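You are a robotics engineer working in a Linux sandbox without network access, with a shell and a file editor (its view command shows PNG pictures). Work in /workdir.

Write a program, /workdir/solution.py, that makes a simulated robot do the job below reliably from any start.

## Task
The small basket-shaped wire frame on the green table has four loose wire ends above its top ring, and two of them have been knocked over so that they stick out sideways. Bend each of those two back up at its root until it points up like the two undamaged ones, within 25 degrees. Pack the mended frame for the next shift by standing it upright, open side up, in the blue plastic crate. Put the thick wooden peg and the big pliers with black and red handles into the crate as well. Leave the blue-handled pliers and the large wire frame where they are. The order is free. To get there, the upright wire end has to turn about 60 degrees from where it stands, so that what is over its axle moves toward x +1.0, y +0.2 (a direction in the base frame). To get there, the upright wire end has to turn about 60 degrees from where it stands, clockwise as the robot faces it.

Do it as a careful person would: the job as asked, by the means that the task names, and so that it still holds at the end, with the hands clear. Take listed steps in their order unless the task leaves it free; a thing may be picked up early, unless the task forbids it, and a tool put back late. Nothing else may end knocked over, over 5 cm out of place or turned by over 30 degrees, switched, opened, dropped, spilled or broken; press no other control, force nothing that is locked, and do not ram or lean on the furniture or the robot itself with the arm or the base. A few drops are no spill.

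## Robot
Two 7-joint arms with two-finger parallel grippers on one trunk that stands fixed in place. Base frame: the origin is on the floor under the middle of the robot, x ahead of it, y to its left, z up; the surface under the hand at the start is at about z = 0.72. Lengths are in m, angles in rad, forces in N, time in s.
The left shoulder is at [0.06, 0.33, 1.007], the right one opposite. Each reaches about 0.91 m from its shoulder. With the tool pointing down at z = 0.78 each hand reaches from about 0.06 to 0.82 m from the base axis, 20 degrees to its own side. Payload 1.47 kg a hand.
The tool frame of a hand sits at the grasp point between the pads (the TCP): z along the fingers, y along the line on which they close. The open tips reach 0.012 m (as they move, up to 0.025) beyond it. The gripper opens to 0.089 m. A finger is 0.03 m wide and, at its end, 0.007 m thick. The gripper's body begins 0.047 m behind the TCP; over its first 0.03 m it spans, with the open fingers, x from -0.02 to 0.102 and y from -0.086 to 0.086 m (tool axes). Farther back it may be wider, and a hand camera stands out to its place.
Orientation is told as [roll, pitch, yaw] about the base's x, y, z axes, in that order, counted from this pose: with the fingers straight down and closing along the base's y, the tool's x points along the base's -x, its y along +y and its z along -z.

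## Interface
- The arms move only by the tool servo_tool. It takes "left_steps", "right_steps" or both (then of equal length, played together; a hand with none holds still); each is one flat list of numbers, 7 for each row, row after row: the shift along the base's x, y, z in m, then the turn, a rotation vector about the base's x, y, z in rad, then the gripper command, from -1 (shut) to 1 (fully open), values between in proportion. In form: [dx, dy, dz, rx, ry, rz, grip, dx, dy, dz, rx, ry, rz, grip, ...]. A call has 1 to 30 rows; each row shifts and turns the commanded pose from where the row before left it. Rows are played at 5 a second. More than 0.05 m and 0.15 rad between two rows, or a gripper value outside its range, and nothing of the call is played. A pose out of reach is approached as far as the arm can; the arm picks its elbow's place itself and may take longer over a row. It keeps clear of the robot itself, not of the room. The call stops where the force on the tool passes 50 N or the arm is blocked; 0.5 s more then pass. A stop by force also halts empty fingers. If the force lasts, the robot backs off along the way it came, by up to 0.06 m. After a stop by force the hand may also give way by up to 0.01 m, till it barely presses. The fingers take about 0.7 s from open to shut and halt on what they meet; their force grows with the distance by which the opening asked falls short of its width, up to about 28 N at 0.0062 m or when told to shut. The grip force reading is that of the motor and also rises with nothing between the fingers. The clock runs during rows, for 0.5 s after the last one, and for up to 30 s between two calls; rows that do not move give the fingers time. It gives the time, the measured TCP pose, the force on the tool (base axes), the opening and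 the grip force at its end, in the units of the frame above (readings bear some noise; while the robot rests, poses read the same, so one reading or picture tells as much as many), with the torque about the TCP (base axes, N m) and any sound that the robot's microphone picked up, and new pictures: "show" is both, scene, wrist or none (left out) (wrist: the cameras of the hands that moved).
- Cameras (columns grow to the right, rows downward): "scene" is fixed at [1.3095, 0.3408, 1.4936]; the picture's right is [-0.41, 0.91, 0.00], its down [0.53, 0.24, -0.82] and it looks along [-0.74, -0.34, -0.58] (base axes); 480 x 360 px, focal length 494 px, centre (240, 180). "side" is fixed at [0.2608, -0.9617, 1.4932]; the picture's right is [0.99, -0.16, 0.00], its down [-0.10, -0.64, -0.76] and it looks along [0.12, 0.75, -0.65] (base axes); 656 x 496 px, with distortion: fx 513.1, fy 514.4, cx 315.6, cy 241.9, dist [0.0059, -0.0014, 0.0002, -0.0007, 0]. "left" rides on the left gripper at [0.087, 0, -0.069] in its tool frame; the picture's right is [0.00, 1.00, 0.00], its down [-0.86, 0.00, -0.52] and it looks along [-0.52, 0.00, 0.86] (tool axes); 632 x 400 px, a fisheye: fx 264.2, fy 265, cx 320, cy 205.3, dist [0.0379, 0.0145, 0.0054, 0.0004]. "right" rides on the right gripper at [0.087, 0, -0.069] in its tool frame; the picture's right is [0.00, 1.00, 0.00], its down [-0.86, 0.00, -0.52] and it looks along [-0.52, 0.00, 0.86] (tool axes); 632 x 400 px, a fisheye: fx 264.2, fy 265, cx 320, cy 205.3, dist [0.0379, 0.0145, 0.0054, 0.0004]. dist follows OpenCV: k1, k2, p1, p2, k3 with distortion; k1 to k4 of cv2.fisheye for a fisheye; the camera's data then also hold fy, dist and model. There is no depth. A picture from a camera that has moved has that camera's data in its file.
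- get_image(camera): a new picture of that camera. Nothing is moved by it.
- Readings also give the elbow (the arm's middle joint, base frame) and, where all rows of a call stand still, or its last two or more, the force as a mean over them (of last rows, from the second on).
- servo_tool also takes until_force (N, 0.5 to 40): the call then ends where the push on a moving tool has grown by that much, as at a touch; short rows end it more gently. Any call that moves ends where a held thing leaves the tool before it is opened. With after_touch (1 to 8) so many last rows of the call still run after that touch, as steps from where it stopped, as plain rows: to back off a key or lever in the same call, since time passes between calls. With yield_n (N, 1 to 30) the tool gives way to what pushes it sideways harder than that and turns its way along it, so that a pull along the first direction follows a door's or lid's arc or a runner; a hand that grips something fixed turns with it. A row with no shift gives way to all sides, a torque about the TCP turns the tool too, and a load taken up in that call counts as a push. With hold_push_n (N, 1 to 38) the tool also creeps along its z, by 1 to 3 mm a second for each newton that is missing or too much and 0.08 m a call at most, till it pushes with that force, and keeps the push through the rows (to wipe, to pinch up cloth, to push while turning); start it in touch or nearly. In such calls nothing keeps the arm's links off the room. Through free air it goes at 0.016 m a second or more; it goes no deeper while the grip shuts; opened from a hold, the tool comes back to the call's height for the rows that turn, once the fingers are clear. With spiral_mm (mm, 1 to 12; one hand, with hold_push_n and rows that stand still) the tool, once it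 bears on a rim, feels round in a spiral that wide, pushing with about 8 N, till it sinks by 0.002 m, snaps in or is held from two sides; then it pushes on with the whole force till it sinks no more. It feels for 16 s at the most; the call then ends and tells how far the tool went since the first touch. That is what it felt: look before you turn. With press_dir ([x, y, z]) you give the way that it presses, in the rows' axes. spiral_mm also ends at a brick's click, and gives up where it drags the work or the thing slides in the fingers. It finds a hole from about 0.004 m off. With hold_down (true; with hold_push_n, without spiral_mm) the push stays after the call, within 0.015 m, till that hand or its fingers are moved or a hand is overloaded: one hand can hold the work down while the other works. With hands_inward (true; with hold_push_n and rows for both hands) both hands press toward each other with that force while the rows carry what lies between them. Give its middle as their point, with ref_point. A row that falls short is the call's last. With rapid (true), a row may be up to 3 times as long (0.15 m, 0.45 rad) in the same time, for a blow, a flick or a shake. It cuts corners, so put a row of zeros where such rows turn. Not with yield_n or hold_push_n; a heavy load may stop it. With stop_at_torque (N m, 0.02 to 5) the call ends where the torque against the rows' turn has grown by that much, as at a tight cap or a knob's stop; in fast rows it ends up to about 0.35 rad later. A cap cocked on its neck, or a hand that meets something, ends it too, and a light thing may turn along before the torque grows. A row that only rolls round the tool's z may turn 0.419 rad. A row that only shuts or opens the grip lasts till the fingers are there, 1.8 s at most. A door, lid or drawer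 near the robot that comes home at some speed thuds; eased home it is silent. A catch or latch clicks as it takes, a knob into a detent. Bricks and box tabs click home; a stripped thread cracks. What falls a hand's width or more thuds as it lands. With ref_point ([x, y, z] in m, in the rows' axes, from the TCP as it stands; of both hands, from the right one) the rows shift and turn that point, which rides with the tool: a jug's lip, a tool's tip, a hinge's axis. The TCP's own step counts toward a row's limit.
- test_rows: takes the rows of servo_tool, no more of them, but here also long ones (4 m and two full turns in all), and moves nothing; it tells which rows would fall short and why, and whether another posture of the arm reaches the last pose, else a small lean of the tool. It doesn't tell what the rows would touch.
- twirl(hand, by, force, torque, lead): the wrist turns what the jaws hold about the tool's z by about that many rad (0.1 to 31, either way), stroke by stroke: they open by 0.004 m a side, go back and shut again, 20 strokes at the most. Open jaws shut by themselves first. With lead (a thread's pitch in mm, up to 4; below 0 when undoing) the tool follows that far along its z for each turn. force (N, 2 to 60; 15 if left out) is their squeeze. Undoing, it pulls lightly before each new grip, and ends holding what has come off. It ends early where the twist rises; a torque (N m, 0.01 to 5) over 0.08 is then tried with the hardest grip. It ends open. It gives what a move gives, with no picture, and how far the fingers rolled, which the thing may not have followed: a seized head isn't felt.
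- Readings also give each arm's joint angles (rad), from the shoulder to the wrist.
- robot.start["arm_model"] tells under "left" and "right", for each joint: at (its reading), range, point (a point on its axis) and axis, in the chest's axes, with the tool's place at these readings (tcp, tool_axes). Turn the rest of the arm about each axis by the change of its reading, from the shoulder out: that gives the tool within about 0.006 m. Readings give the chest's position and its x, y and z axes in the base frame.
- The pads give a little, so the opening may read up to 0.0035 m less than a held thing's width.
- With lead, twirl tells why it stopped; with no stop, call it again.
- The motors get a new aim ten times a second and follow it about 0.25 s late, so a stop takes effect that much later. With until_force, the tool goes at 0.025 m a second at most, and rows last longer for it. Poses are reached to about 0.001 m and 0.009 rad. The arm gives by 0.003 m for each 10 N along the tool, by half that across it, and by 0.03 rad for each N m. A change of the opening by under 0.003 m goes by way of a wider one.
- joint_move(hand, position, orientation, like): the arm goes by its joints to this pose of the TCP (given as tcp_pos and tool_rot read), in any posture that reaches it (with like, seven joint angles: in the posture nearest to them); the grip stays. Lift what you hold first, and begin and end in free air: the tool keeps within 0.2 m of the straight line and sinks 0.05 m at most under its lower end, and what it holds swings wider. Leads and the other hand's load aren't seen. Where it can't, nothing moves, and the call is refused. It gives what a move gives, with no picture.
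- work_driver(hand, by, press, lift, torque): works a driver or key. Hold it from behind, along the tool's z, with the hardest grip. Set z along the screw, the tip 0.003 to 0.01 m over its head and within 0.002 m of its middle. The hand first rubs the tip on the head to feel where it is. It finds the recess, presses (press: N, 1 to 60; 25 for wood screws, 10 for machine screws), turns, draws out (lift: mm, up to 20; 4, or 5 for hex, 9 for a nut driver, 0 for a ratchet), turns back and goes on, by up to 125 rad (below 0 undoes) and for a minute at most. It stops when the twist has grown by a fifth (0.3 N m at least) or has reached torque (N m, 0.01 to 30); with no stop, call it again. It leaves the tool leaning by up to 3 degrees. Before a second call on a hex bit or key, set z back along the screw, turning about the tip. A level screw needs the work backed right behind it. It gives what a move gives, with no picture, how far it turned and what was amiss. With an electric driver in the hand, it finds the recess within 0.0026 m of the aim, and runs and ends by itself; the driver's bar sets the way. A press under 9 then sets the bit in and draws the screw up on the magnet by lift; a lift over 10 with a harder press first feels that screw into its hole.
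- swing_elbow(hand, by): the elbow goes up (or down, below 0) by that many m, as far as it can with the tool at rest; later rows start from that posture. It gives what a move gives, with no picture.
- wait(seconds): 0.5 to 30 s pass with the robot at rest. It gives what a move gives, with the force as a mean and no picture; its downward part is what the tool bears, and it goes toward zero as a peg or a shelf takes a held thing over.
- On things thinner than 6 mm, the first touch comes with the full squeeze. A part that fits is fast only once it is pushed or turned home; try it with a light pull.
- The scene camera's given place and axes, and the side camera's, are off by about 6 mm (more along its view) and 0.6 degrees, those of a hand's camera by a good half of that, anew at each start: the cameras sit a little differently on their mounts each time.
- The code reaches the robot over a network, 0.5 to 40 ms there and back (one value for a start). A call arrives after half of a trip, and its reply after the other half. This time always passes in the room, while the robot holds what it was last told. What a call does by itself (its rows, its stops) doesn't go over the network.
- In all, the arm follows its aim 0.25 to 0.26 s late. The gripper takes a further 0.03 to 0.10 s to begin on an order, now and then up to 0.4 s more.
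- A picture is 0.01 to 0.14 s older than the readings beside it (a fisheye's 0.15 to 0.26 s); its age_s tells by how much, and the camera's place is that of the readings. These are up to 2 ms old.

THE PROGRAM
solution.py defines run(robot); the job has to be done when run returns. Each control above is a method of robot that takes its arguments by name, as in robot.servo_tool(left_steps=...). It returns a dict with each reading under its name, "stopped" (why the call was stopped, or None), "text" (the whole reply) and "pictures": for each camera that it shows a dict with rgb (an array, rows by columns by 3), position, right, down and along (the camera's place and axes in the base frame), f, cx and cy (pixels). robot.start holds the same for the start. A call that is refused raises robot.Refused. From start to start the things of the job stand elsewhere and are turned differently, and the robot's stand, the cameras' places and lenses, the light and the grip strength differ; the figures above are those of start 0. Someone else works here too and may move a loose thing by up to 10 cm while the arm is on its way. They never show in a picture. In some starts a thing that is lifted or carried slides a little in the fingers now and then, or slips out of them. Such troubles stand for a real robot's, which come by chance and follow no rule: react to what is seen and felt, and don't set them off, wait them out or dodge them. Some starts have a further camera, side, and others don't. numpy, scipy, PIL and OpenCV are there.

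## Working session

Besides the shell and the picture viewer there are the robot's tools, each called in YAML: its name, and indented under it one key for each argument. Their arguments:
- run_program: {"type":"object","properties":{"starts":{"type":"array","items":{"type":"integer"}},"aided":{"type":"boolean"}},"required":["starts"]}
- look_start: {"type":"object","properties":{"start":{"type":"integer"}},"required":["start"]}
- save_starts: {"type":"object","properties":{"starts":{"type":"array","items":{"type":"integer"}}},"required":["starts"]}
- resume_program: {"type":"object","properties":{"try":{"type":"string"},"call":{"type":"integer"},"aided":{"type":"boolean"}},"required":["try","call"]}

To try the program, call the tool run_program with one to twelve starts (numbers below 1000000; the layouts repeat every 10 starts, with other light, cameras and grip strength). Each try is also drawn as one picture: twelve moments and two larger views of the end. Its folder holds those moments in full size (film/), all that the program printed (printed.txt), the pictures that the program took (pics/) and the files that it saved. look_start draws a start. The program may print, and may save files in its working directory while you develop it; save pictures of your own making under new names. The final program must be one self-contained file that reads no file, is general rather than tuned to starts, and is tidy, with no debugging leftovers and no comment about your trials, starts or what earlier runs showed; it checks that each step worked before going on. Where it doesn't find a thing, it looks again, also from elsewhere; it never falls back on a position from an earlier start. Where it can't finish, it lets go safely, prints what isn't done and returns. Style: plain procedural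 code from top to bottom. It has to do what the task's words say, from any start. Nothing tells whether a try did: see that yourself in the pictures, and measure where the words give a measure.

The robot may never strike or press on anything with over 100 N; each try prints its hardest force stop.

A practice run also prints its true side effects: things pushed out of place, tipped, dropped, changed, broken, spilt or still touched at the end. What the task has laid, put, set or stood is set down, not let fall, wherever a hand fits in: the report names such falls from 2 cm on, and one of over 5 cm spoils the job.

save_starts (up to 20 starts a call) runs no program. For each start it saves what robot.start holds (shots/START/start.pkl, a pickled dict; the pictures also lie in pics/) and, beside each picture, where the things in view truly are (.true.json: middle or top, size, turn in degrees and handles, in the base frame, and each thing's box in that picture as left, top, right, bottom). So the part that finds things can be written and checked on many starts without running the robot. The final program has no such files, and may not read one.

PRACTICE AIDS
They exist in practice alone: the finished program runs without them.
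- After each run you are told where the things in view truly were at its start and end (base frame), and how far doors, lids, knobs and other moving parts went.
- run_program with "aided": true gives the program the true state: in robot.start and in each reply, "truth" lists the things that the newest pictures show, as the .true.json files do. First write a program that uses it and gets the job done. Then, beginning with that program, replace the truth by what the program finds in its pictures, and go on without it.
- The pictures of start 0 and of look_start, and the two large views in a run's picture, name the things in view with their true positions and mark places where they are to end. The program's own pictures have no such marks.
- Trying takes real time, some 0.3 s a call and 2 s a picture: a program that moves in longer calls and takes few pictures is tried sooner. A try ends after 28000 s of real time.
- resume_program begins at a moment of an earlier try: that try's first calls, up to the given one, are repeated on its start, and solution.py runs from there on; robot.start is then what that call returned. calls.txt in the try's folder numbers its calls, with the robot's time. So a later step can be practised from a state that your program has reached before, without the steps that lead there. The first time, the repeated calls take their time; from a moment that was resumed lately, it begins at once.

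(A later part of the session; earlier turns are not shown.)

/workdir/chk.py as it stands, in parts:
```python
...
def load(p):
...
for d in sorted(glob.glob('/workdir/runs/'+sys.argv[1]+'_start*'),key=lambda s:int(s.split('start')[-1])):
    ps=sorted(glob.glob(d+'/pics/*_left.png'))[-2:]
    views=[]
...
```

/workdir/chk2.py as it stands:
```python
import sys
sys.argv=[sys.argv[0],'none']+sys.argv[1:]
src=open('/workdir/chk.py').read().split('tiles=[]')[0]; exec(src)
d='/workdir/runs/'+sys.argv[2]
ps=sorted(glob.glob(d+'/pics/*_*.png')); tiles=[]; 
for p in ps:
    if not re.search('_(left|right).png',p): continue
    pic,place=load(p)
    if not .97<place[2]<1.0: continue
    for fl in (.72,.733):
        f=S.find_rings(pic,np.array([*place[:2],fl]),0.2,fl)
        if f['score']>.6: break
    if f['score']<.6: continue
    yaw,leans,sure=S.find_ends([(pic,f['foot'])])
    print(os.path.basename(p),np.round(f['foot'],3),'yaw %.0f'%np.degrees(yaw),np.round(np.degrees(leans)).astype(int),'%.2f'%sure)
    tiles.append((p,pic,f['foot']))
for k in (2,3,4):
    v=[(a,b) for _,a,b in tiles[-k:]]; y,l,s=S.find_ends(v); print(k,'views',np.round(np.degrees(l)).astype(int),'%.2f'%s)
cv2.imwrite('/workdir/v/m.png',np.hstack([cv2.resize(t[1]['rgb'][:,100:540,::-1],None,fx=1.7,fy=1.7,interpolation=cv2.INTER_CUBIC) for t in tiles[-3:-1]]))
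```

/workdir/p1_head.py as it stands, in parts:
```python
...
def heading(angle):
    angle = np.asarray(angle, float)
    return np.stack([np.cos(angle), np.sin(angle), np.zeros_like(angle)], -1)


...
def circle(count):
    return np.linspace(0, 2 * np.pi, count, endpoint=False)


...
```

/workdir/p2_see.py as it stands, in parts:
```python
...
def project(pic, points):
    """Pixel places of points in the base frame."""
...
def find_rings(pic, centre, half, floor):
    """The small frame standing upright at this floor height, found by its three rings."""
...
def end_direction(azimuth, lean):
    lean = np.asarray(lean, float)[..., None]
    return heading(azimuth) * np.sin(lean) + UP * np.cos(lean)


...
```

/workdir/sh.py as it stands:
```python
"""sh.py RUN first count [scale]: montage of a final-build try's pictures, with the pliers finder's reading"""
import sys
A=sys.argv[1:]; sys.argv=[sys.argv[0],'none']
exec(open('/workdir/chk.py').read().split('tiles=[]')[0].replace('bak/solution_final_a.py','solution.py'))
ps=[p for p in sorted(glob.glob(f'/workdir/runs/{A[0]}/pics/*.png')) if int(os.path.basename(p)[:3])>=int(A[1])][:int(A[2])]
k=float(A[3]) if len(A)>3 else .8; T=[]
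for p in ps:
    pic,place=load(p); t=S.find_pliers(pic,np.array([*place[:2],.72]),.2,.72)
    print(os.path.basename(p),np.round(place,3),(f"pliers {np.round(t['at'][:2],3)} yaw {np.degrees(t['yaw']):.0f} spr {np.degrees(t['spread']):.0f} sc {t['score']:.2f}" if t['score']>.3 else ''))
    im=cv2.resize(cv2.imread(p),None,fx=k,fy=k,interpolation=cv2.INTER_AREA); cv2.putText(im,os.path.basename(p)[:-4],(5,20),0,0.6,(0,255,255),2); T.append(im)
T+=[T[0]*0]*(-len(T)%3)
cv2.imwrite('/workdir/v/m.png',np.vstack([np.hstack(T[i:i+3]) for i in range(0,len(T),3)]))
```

```bash
cd /workdir && python3 chk2.py 053_start128 | head -32; cut -c1-60 runs/053_start128/calls.txt | awk 'NR>285' | awk '{printf "%s:%s:%s  ", $1,$2,substr($4,1,5)}'; echo; python3 - <<'E'
import sys
sys.argv=['x','none']
exec(open('/workdir/chk.py').read().split('tiles=[]')[0])
d='/workdir/runs/053_start128/pics/'
T=[]
foot=np.array([0.655,0.300,0.733])
for n in ('367','371','379','396'):
    pic,place=load(d+n+'_left.png')
    f=S.find_rings(pic,np.array([*place[:2],.733]),0.15,.733)['foot']
    k=3; im=cv2.resize(pic['rgb'][...,::-1],None,fx=k,fy=k,interpolation=cv2.INTER_CUBIC)
    im=np.clip(255*(im/255.)**0.75,0,255).astype(np.uint8)
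    for i,a in enumerate(np.radians(44.5)+S.circle(4)):
        for lean,col in ((3.5,(0,255,255)),(28.5,(0,0,255)),(-21.5,(255,0,255))):
            tip=f+S.RING_R*S.heading(a)+S.RING_H*S.UP+0.076*S.end_direction(a,np.radians(lean))
            p=tuple(np.round(S.project(pic,tip)*k+1).astype(int)); cv2.circle(im,p,11,col,1)
            if lean==3.5: cv2.putText(im,str(i),(p[0]+14,p[1]-10),0,0.6,col,1)
    c=np.round(S.project(pic,f+0.12*S.UP)*k).astype(int); im=np.pad(im,((500,500),(500,500),(0,0)))
    t=im[c[1]+500-330:c[1]+500+370,c[0]+500-450:c[0]+500+450].copy(); cv2.putText(t,n,(8,30),0,1,(255,255,255),2); T.append(t)
cv2.imwrite('/workdir/v/m.png',np.vstack([np.hstack(T[:2]),np.hstack(T[2:])]))
a,b=[cv2.imread('/workdir/runs/053_start120/film/'+n)[190:250,280:400] for n in ('00_0s.png','11_632s.png')]
cv2.imwrite('/workdir/v/b.png',cv2.resize(np.hstack([a,b,cv2.absdiff(a,b)]),None,fx=4,fy=4,interpolation=cv2.INTER_CUBIC))
E
```

```text
055_left.png [0.538 0.002 0.724] yaw 13 [ 4 64 68  4] 0.19
060_left.png [0.543 0.003 0.723] yaw 14 [-8 70 63  4] 0.14
111_left.png [0.545 0.001 0.722] yaw 59 [-24  91  40 -13] 0.00
153_left.png [0.538 0.003 0.723] yaw 13 [ 4 63 67  5] 0.12
158_left.png [0.542 0.003 0.723] yaw 14 [-8 68 67  4] 0.07
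185_left.png [ 0.49  -0.145  0.724] yaw 43 [64 65  4  4] 0.03
190_left.png [ 0.487 -0.142  0.724] yaw 43 [64 64  4  4] 0.27
218_left.png [ 0.49  -0.144  0.724] yaw 44 [ 66   2 -12   3] 0.23
223_left.png [ 0.486 -0.14   0.724] yaw 44 [ 63 -13   5   5] 0.10
228_left.png [ 0.49  -0.137  0.723] yaw 44 [64  0  4  4] 0.02
247_left.png [ 0.486 -0.141  0.724] yaw 46 [-2  0  4  5] 0.08
252_left.png [ 0.489 -0.145  0.724] yaw 46 [  3   2 -12   4] 0.19
257_left.png [ 0.494 -0.142  0.723] yaw 46 [-5  1 -2  4] 0.30
261_left.png [ 0.49  -0.145  0.724] yaw 46 [  3   2 -11   4] 0.24
266_left.png [ 0.486 -0.141  0.724] yaw 46 [ -4 -13   4   6] 0.03
297_left.png [0.652 0.3   0.737] yaw 44 [ 3 -4  0  3] 0.13
302_left.png [0.656 0.304 0.736] yaw 45 [-8 -1  5  5] 0.12
338_left.png [0.656 0.302 0.738] yaw 44 [-24  -6   2 -24] 0.00
346_left.png [0.656 0.303 0.736] yaw 0 [-26 -34  47   1] 0.04
350_left.png [0.658 0.297 0.737] yaw 59 [ 72 -23 -12 -32] 0.15
354_left.png [0.658 0.297 0.738] yaw 44 [-31 -33  10   2] 0.13
358_left.png [0.656 0.304 0.737] yaw 45 [-8  2  3  4] 0.19
363_left.png [0.652 0.3   0.736] yaw 44 [ 4 -7  1  4] 0.11
367_left.png [0.652 0.3   0.737] yaw 44 [ 4 -8  0  4] 0.10
371_left.png [0.656 0.303 0.736] yaw 45 [ -8 -36   5   4] 0.05
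375_left.png [0.659 0.3   0.737] yaw 53 [-8  1 12 -1] 0.07
379_left.png [0.659 0.299 0.737] yaw 45 [12  4 -8  4] 0.09
383_left.png [0.659 0.299 0.739] yaw 44 [ 17 -30  12   4] 0.03
391_left.png [0.658 0.302 0.738] yaw 68 [  2 -20  -5 -24] 0.00
396_left.png [0.656 0.303 0.736] yaw 45 [-8 -1  4  4] 0.08
400_left.png [0.659 0.299 0.737] yaw 45 [12  4 -9  4] 0.16
2 views [20  3  2  4] 0.13
286:502.4:servo  287:503.5:servo  288:505.2:servo  289:506.4:servo  290:506.6:test_  291:507.6:servo  292:508.6:wait  293:508.6:get_i  294:509.0:test_  295:509.9:servo  296:511.0:wait  297:511.0:get_i  298:512.8:test_  299:513.8:servo  300:514.8:wait  301:514.8:get_i  302:515.0:test_  303:516.8:servo  304:517.8:wait  305:517.8:get_i  306:518.1:test_  307:522.5:servo  308:523.5:wait  309:523.5:get_i  310:523.8:test_  311:524.5:servo  312:525.6:wait  313:525.6:get_i  314:525.9:test_  315:530.2:servo  316:531.2:wait  317:531.3:get_i  318:531.6:test_  319:534.7:servo  320:535.8:wait  321:535.8:get_i  322:536.1:test_  323:536.8:servo  324:537.9:wait  325:537.9:get_i  326:538.1:test_  327:541.3:servo  328:542.3:wait  329:542.4:get_i  330:542.6:test_  331:545.8:servo  332:546.8:wait  333:546.8:get_i  334:547.1:test_  335:547.9:servo  336:548.9:wait  337:548.9:get_i  338:549.4:test_  339:551.5:servo  340:552.6:wait  341:552.6:get_i  342:554.3:test_  343:555.4:servo  344:556.4:wait  345:556.5:get_i  346:556.8:test_  347:559.9:servo  348:560.9:wait  349:561.0:get_i  350:561.1:test_  351:562.7:servo  352:563.7:wait  353:563.7:get_i  354:564.0:test_  355:567.1:servo  356:568.2:wait  357:568.2:get_i  358:571.1:servo  
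```

View /workdir/v/m.png

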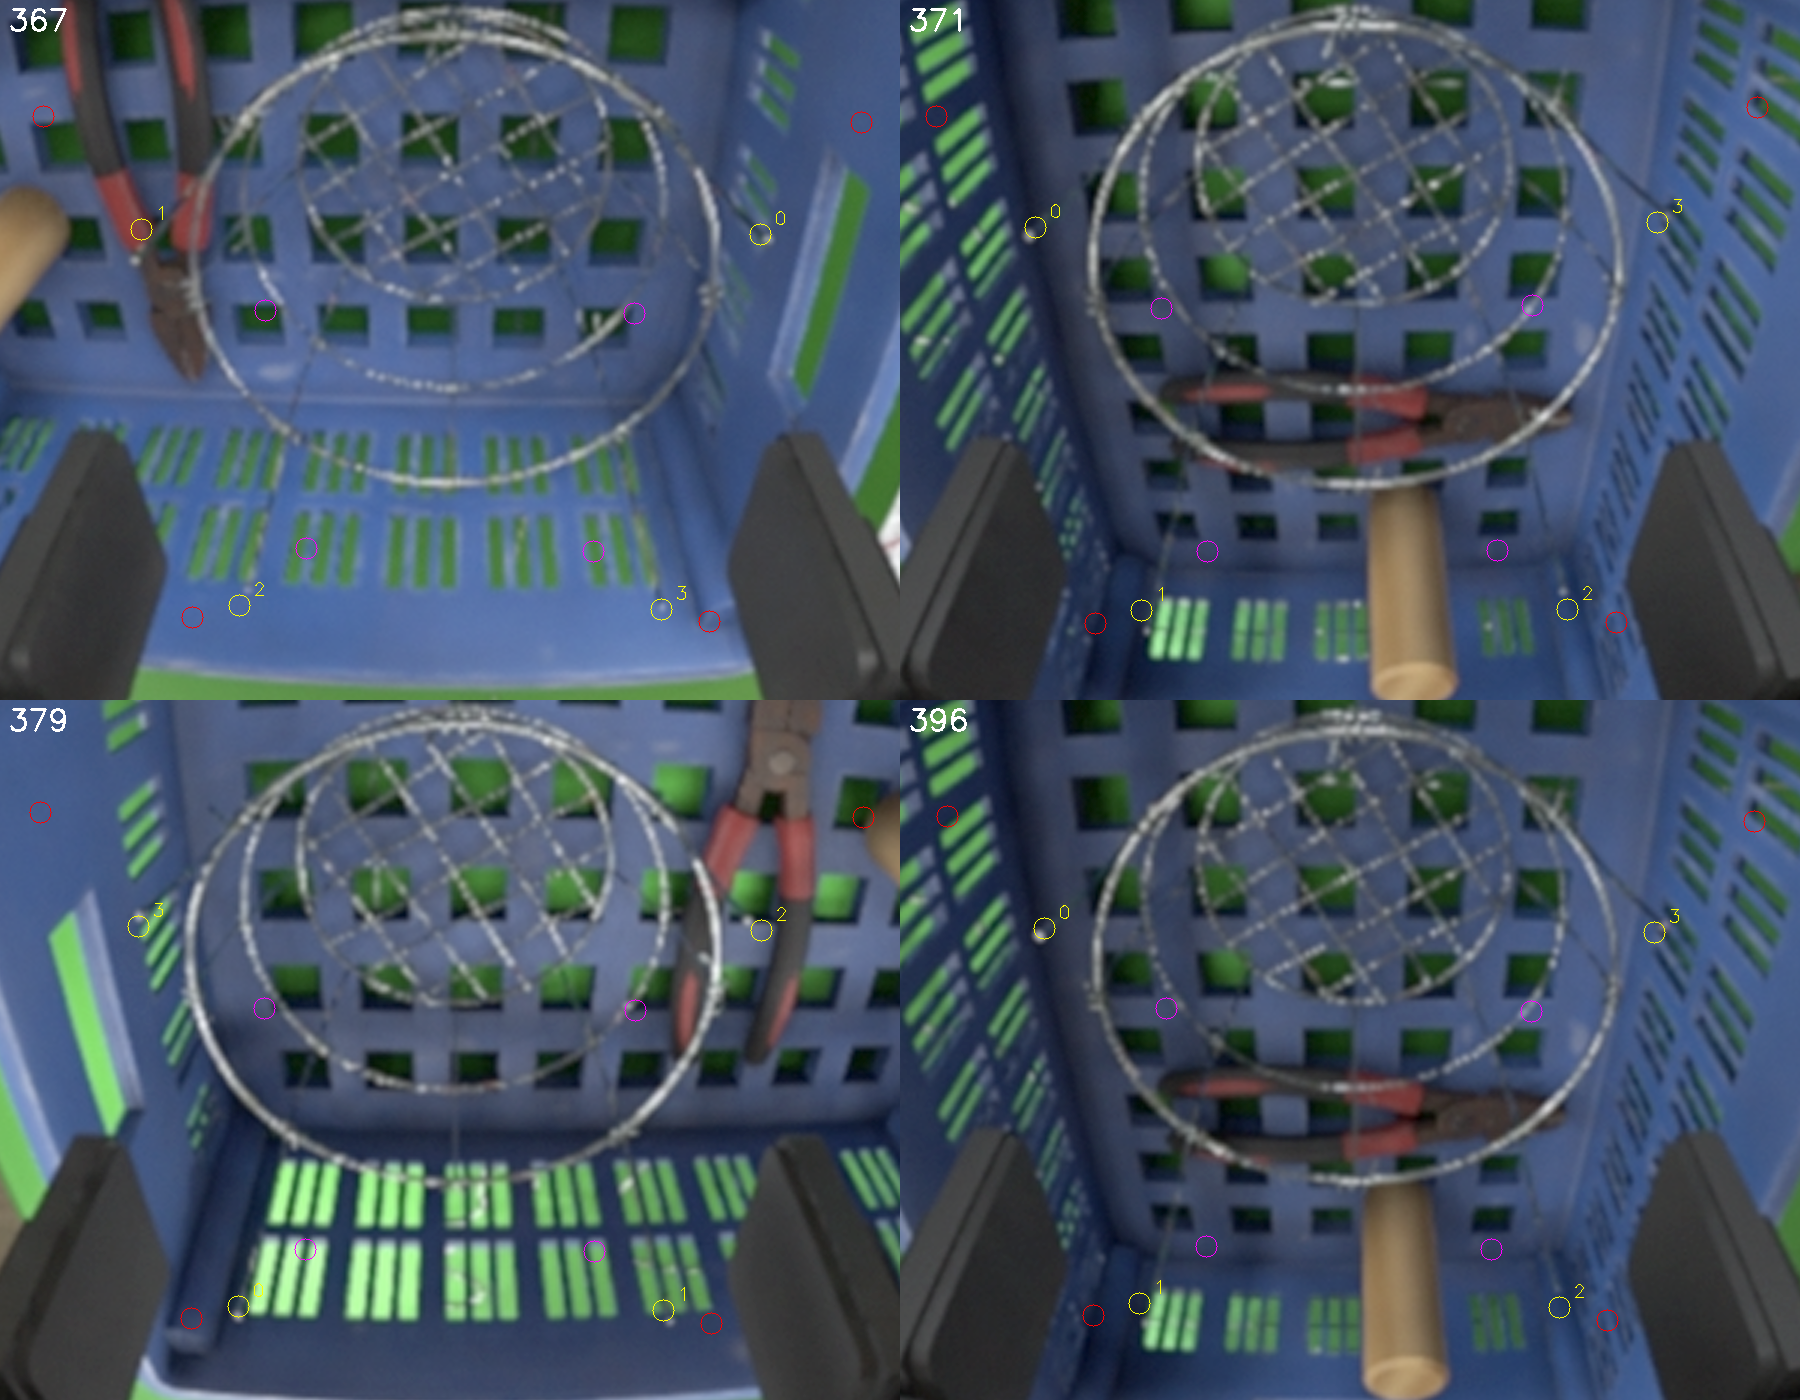

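View /workdir/v/b.png

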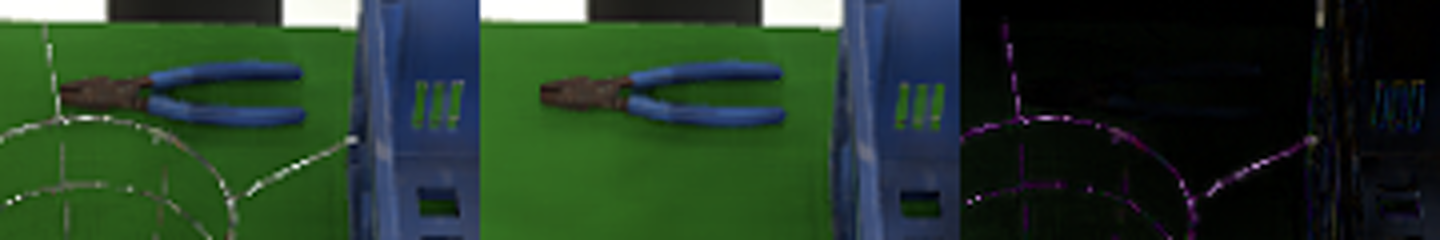

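```bash
cd /workdir && python3 - <<'E'
import re,glob,os
def show(s,key,n=1):
    d=f'runs/053_start{s}'
    L=[l.split() for l in open(d+'/calls.txt') if l[0].isdigit()]
    out=[];prev=0
    for l in L:
        out.append(f"{l[0]}:{l[3][:5]}:{float(l[1])-prev:.1f}"); prev=float(l[1])
    idx=[i for i,l in enumerate(L) if l[3]=='get_image']
    pics=[os.path.basename(p) for p in sorted(glob.glob(d+'/pics/*.png')) if not os.path.basename(p).startswith('000')]
    k=[i for i,p in enumerate(pics) if p.startswith(key)][0]
    print(s,key,*out[idx[k]:idx[k+n]+1])
show(120,'213'); show(126,'092'); show(126,'056')
E
ls runs/053_start124/pics | grep png | tail -16 | tr '\n' ' '; python3 sh.py 053_start124 255 15 0.5
```

```text
120 213 181:get_i:0.1 182:servo:4.5 183:servo:0.9 184:servo:1.3 185:servo:1.4 186:test_:0.2 187:servo:0.8 188:wait:1.0 189:get_i:0.0
126 092 77:get_i:0.0 78:servo:8.2 79:servo:5.1 80:servo:0.9 81:servo:1.1 82:servo:1.5 83:servo:0.9 84:test_:0.2 85:servo:0.7 86:wait:1.0 87:get_i:0.0
126 056 48:get_i:0.0 49:servo:1.8 50:servo:0.8 51:servo:2.1 52:servo:0.9 53:servo:2.3 54:servo:1.3 55:test_:0.2 56:servo:1.6 57:wait:1.0 58:get_i:0.0
224_left.png 229_left.png 240_left.png 251_left.png 255_left.png 259_left.png 263_left.png 268_left.png 285_left.png 289_left.png 302_left.png 313_left.png 317_left.png 321_left.png 325_left.png 330_left.png 255_left.png [0.701 0.291 0.98 ] pliers [0.506 0.295] yaw 270 spr 0 sc 0.67
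259_left.png [0.65  0.246 0.98 ] pliers [0.516 0.303] yaw 270 spr 2 sc 0.74
263_left.png [ 0.489 -0.146  0.983] 
268_left.png [ 0.514 -0.198  0.903] 
285_left.png [0.488 0.011 0.98 ] 
289_left.png [ 0.495 -0.023  0.907] 
302_left.png [0.451 0.28  1.061] pliers [0.52  0.299] yaw 270 spr 1 sc 0.83
313_left.png [0.45  0.278 0.982] pliers [0.519 0.299] yaw 270 spr 2 sc 0.84
317_left.png [0.518 0.294 0.978] pliers [0.515 0.298] yaw 270 spr 1 sc 0.83
321_left.png [0.449 0.281 0.98 ] pliers [0.52  0.299] yaw 270 spr 2 sc 0.84
325_left.png [0.704 0.297 0.983] pliers [0.506 0.298] yaw 266 spr 1 sc 0.65
330_left.png [0.657 0.345 0.979] pliers [0.511 0.287] yaw 270 spr 1 sc 0.78
```

View /workdir/v/m.png

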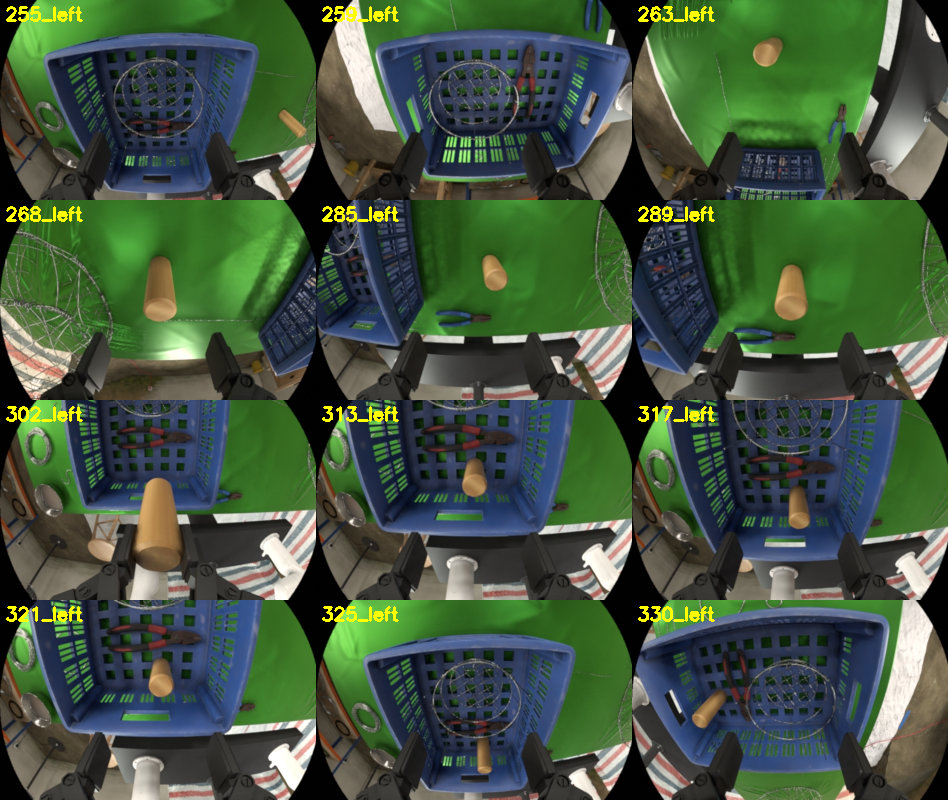

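```bash
cd /workdir && python3 sh.py 052_start110 444 12 0.5; python3 - <<'E'
L=[l.split() for l in open('/workdir/runs/052_start110/calls.txt') if l[0].isdigit()]
prev=0; out=[]
for l in L:
    out.append(f"{l[0]}:{l[3][:5]}:{float(l[1])-prev:.1f}"); prev=float(l[1])
print(*out[385:450])
E
cmp solution.py runs/053_start129/solution.py && cmp solution.py runs/052_start110/solution.py && echo "solution.py is the file that was run"; grep -h "slipped" runs/05[23]_start*/printed.txt | sort | uniq -c; grep -l slipped runs/05[23]_start*/printed.txt | wc -l; grep -l "met something" runs/05[23]_start*/printed.txt
```

```text
444_left.png [0.692 0.198 0.98 ] pliers [0.62  0.272] yaw 88 spr 0 sc 0.75
448_left.png [ 0.366 -0.232  0.979] 
453_left.png [ 0.368 -0.235  0.906] 
468_left.png [ 0.598 -0.023  0.981] 
472_left.png [ 0.604 -0.025  0.907] pliers [0.614 0.186] yaw 74 spr 25 sc 0.30
485_left.png [0.549 0.225 1.061] pliers [0.622 0.264] yaw 88 spr 0 sc 0.81
492_left.png [0.55  0.226 0.98 ] pliers [0.622 0.263] yaw 88 spr 0 sc 0.82
496_left.png [0.619 0.266 0.98 ] pliers [0.62  0.263] yaw 88 spr 0 sc 0.82
500_left.png [0.554 0.22  0.98 ] pliers [0.622 0.264] yaw 88 spr 0 sc 0.82
504_left.png [0.7   0.295 0.98 ] pliers [0.624 0.261] yaw 88 spr 0 sc 0.85
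509_left.png [0.69  0.194 0.98 ] pliers [0.62  0.272] yaw 88 spr 0 sc 0.74
513_left.png [0.715 0.246 0.98 ] pliers [0.617 0.264] yaw 88 spr 0 sc 0.73
386:servo:7.3 387:servo:5.6 388:servo:1.1 389:servo:1.2 390:servo:1.3 391:servo:1.5 392:test_:0.1 393:servo:1.7 394:wait:1.0 395:get_i:0.0 396:test_:0.2 397:servo:6.5 398:wait:1.0 399:get_i:0.1 400:test_:0.4 401:servo:2.9 402:wait:1.0 403:get_i:0.0 404:test_:0.2 405:servo:1.1 406:wait:1.0 407:get_i:0.0 408:servo:1.0 409:servo:3.0 410:servo:2.7 411:servo:2.5 412:servo:0.7 413:servo:2.2 414:test_:1.0 415:servo:5.1 416:servo:2.6 417:servo:1.2 418:servo:1.1 419:test_:0.2 420:servo:0.7 421:wait:1.1 422:get_i:0.0 423:test_:0.1 424:servo:1.1 425:wait:1.0 426:get_i:0.1 427:servo:0.9 428:servo:3.0 429:servo:2.7 430:servo:2.5 431:servo:0.8 432:servo:2.1 433:test_:1.0 434:servo:1.7 435:servo:3.3 436:servo:3.5 437:wait:1.0 438:get_i:0.0 439:servo:3.1 440:servo:1.1 441:servo:1.3 442:test_:0.3 443:servo:0.9 444:wait:1.0 445:get_i:0.1 446:test_:0.3 447:servo:0.9 448:wait:1.0 449:get_i:0.1 450:test_:1.7
solution.py is the file that was run
      3 Trouble: the peg slipped out of the fingers
      8 Trouble: the pliers slipped out of the fingers
7
runs/052_start110/printed.txt
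runs/052_start112/printed.txt
runs/053_start127/printed.txt
```

View /workdir/v/m.png

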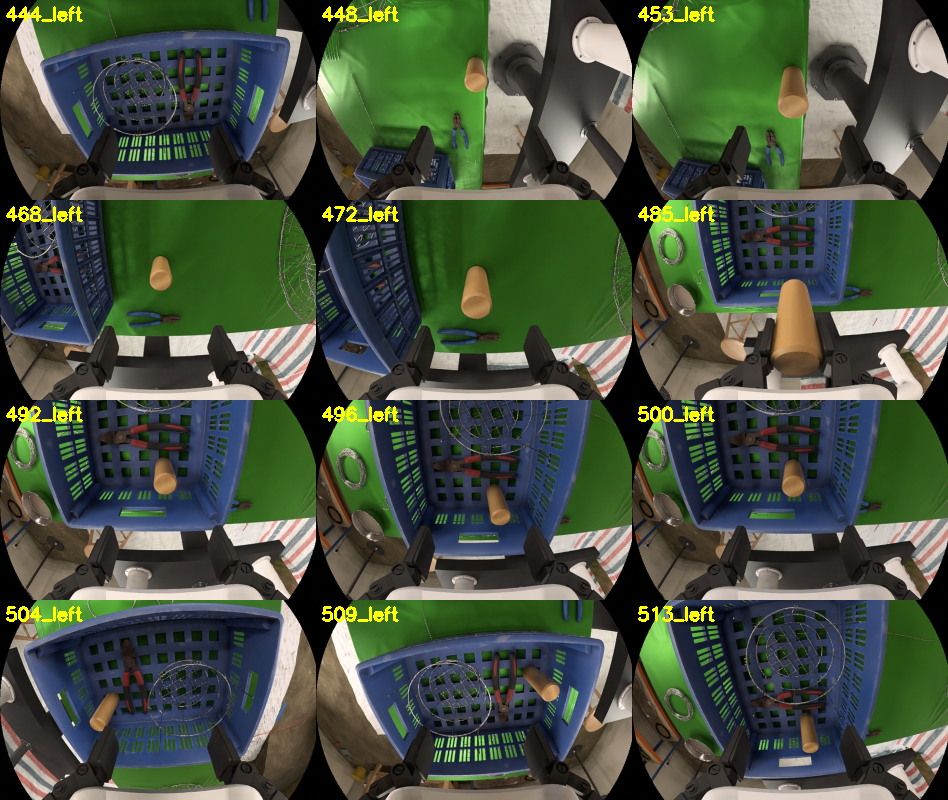

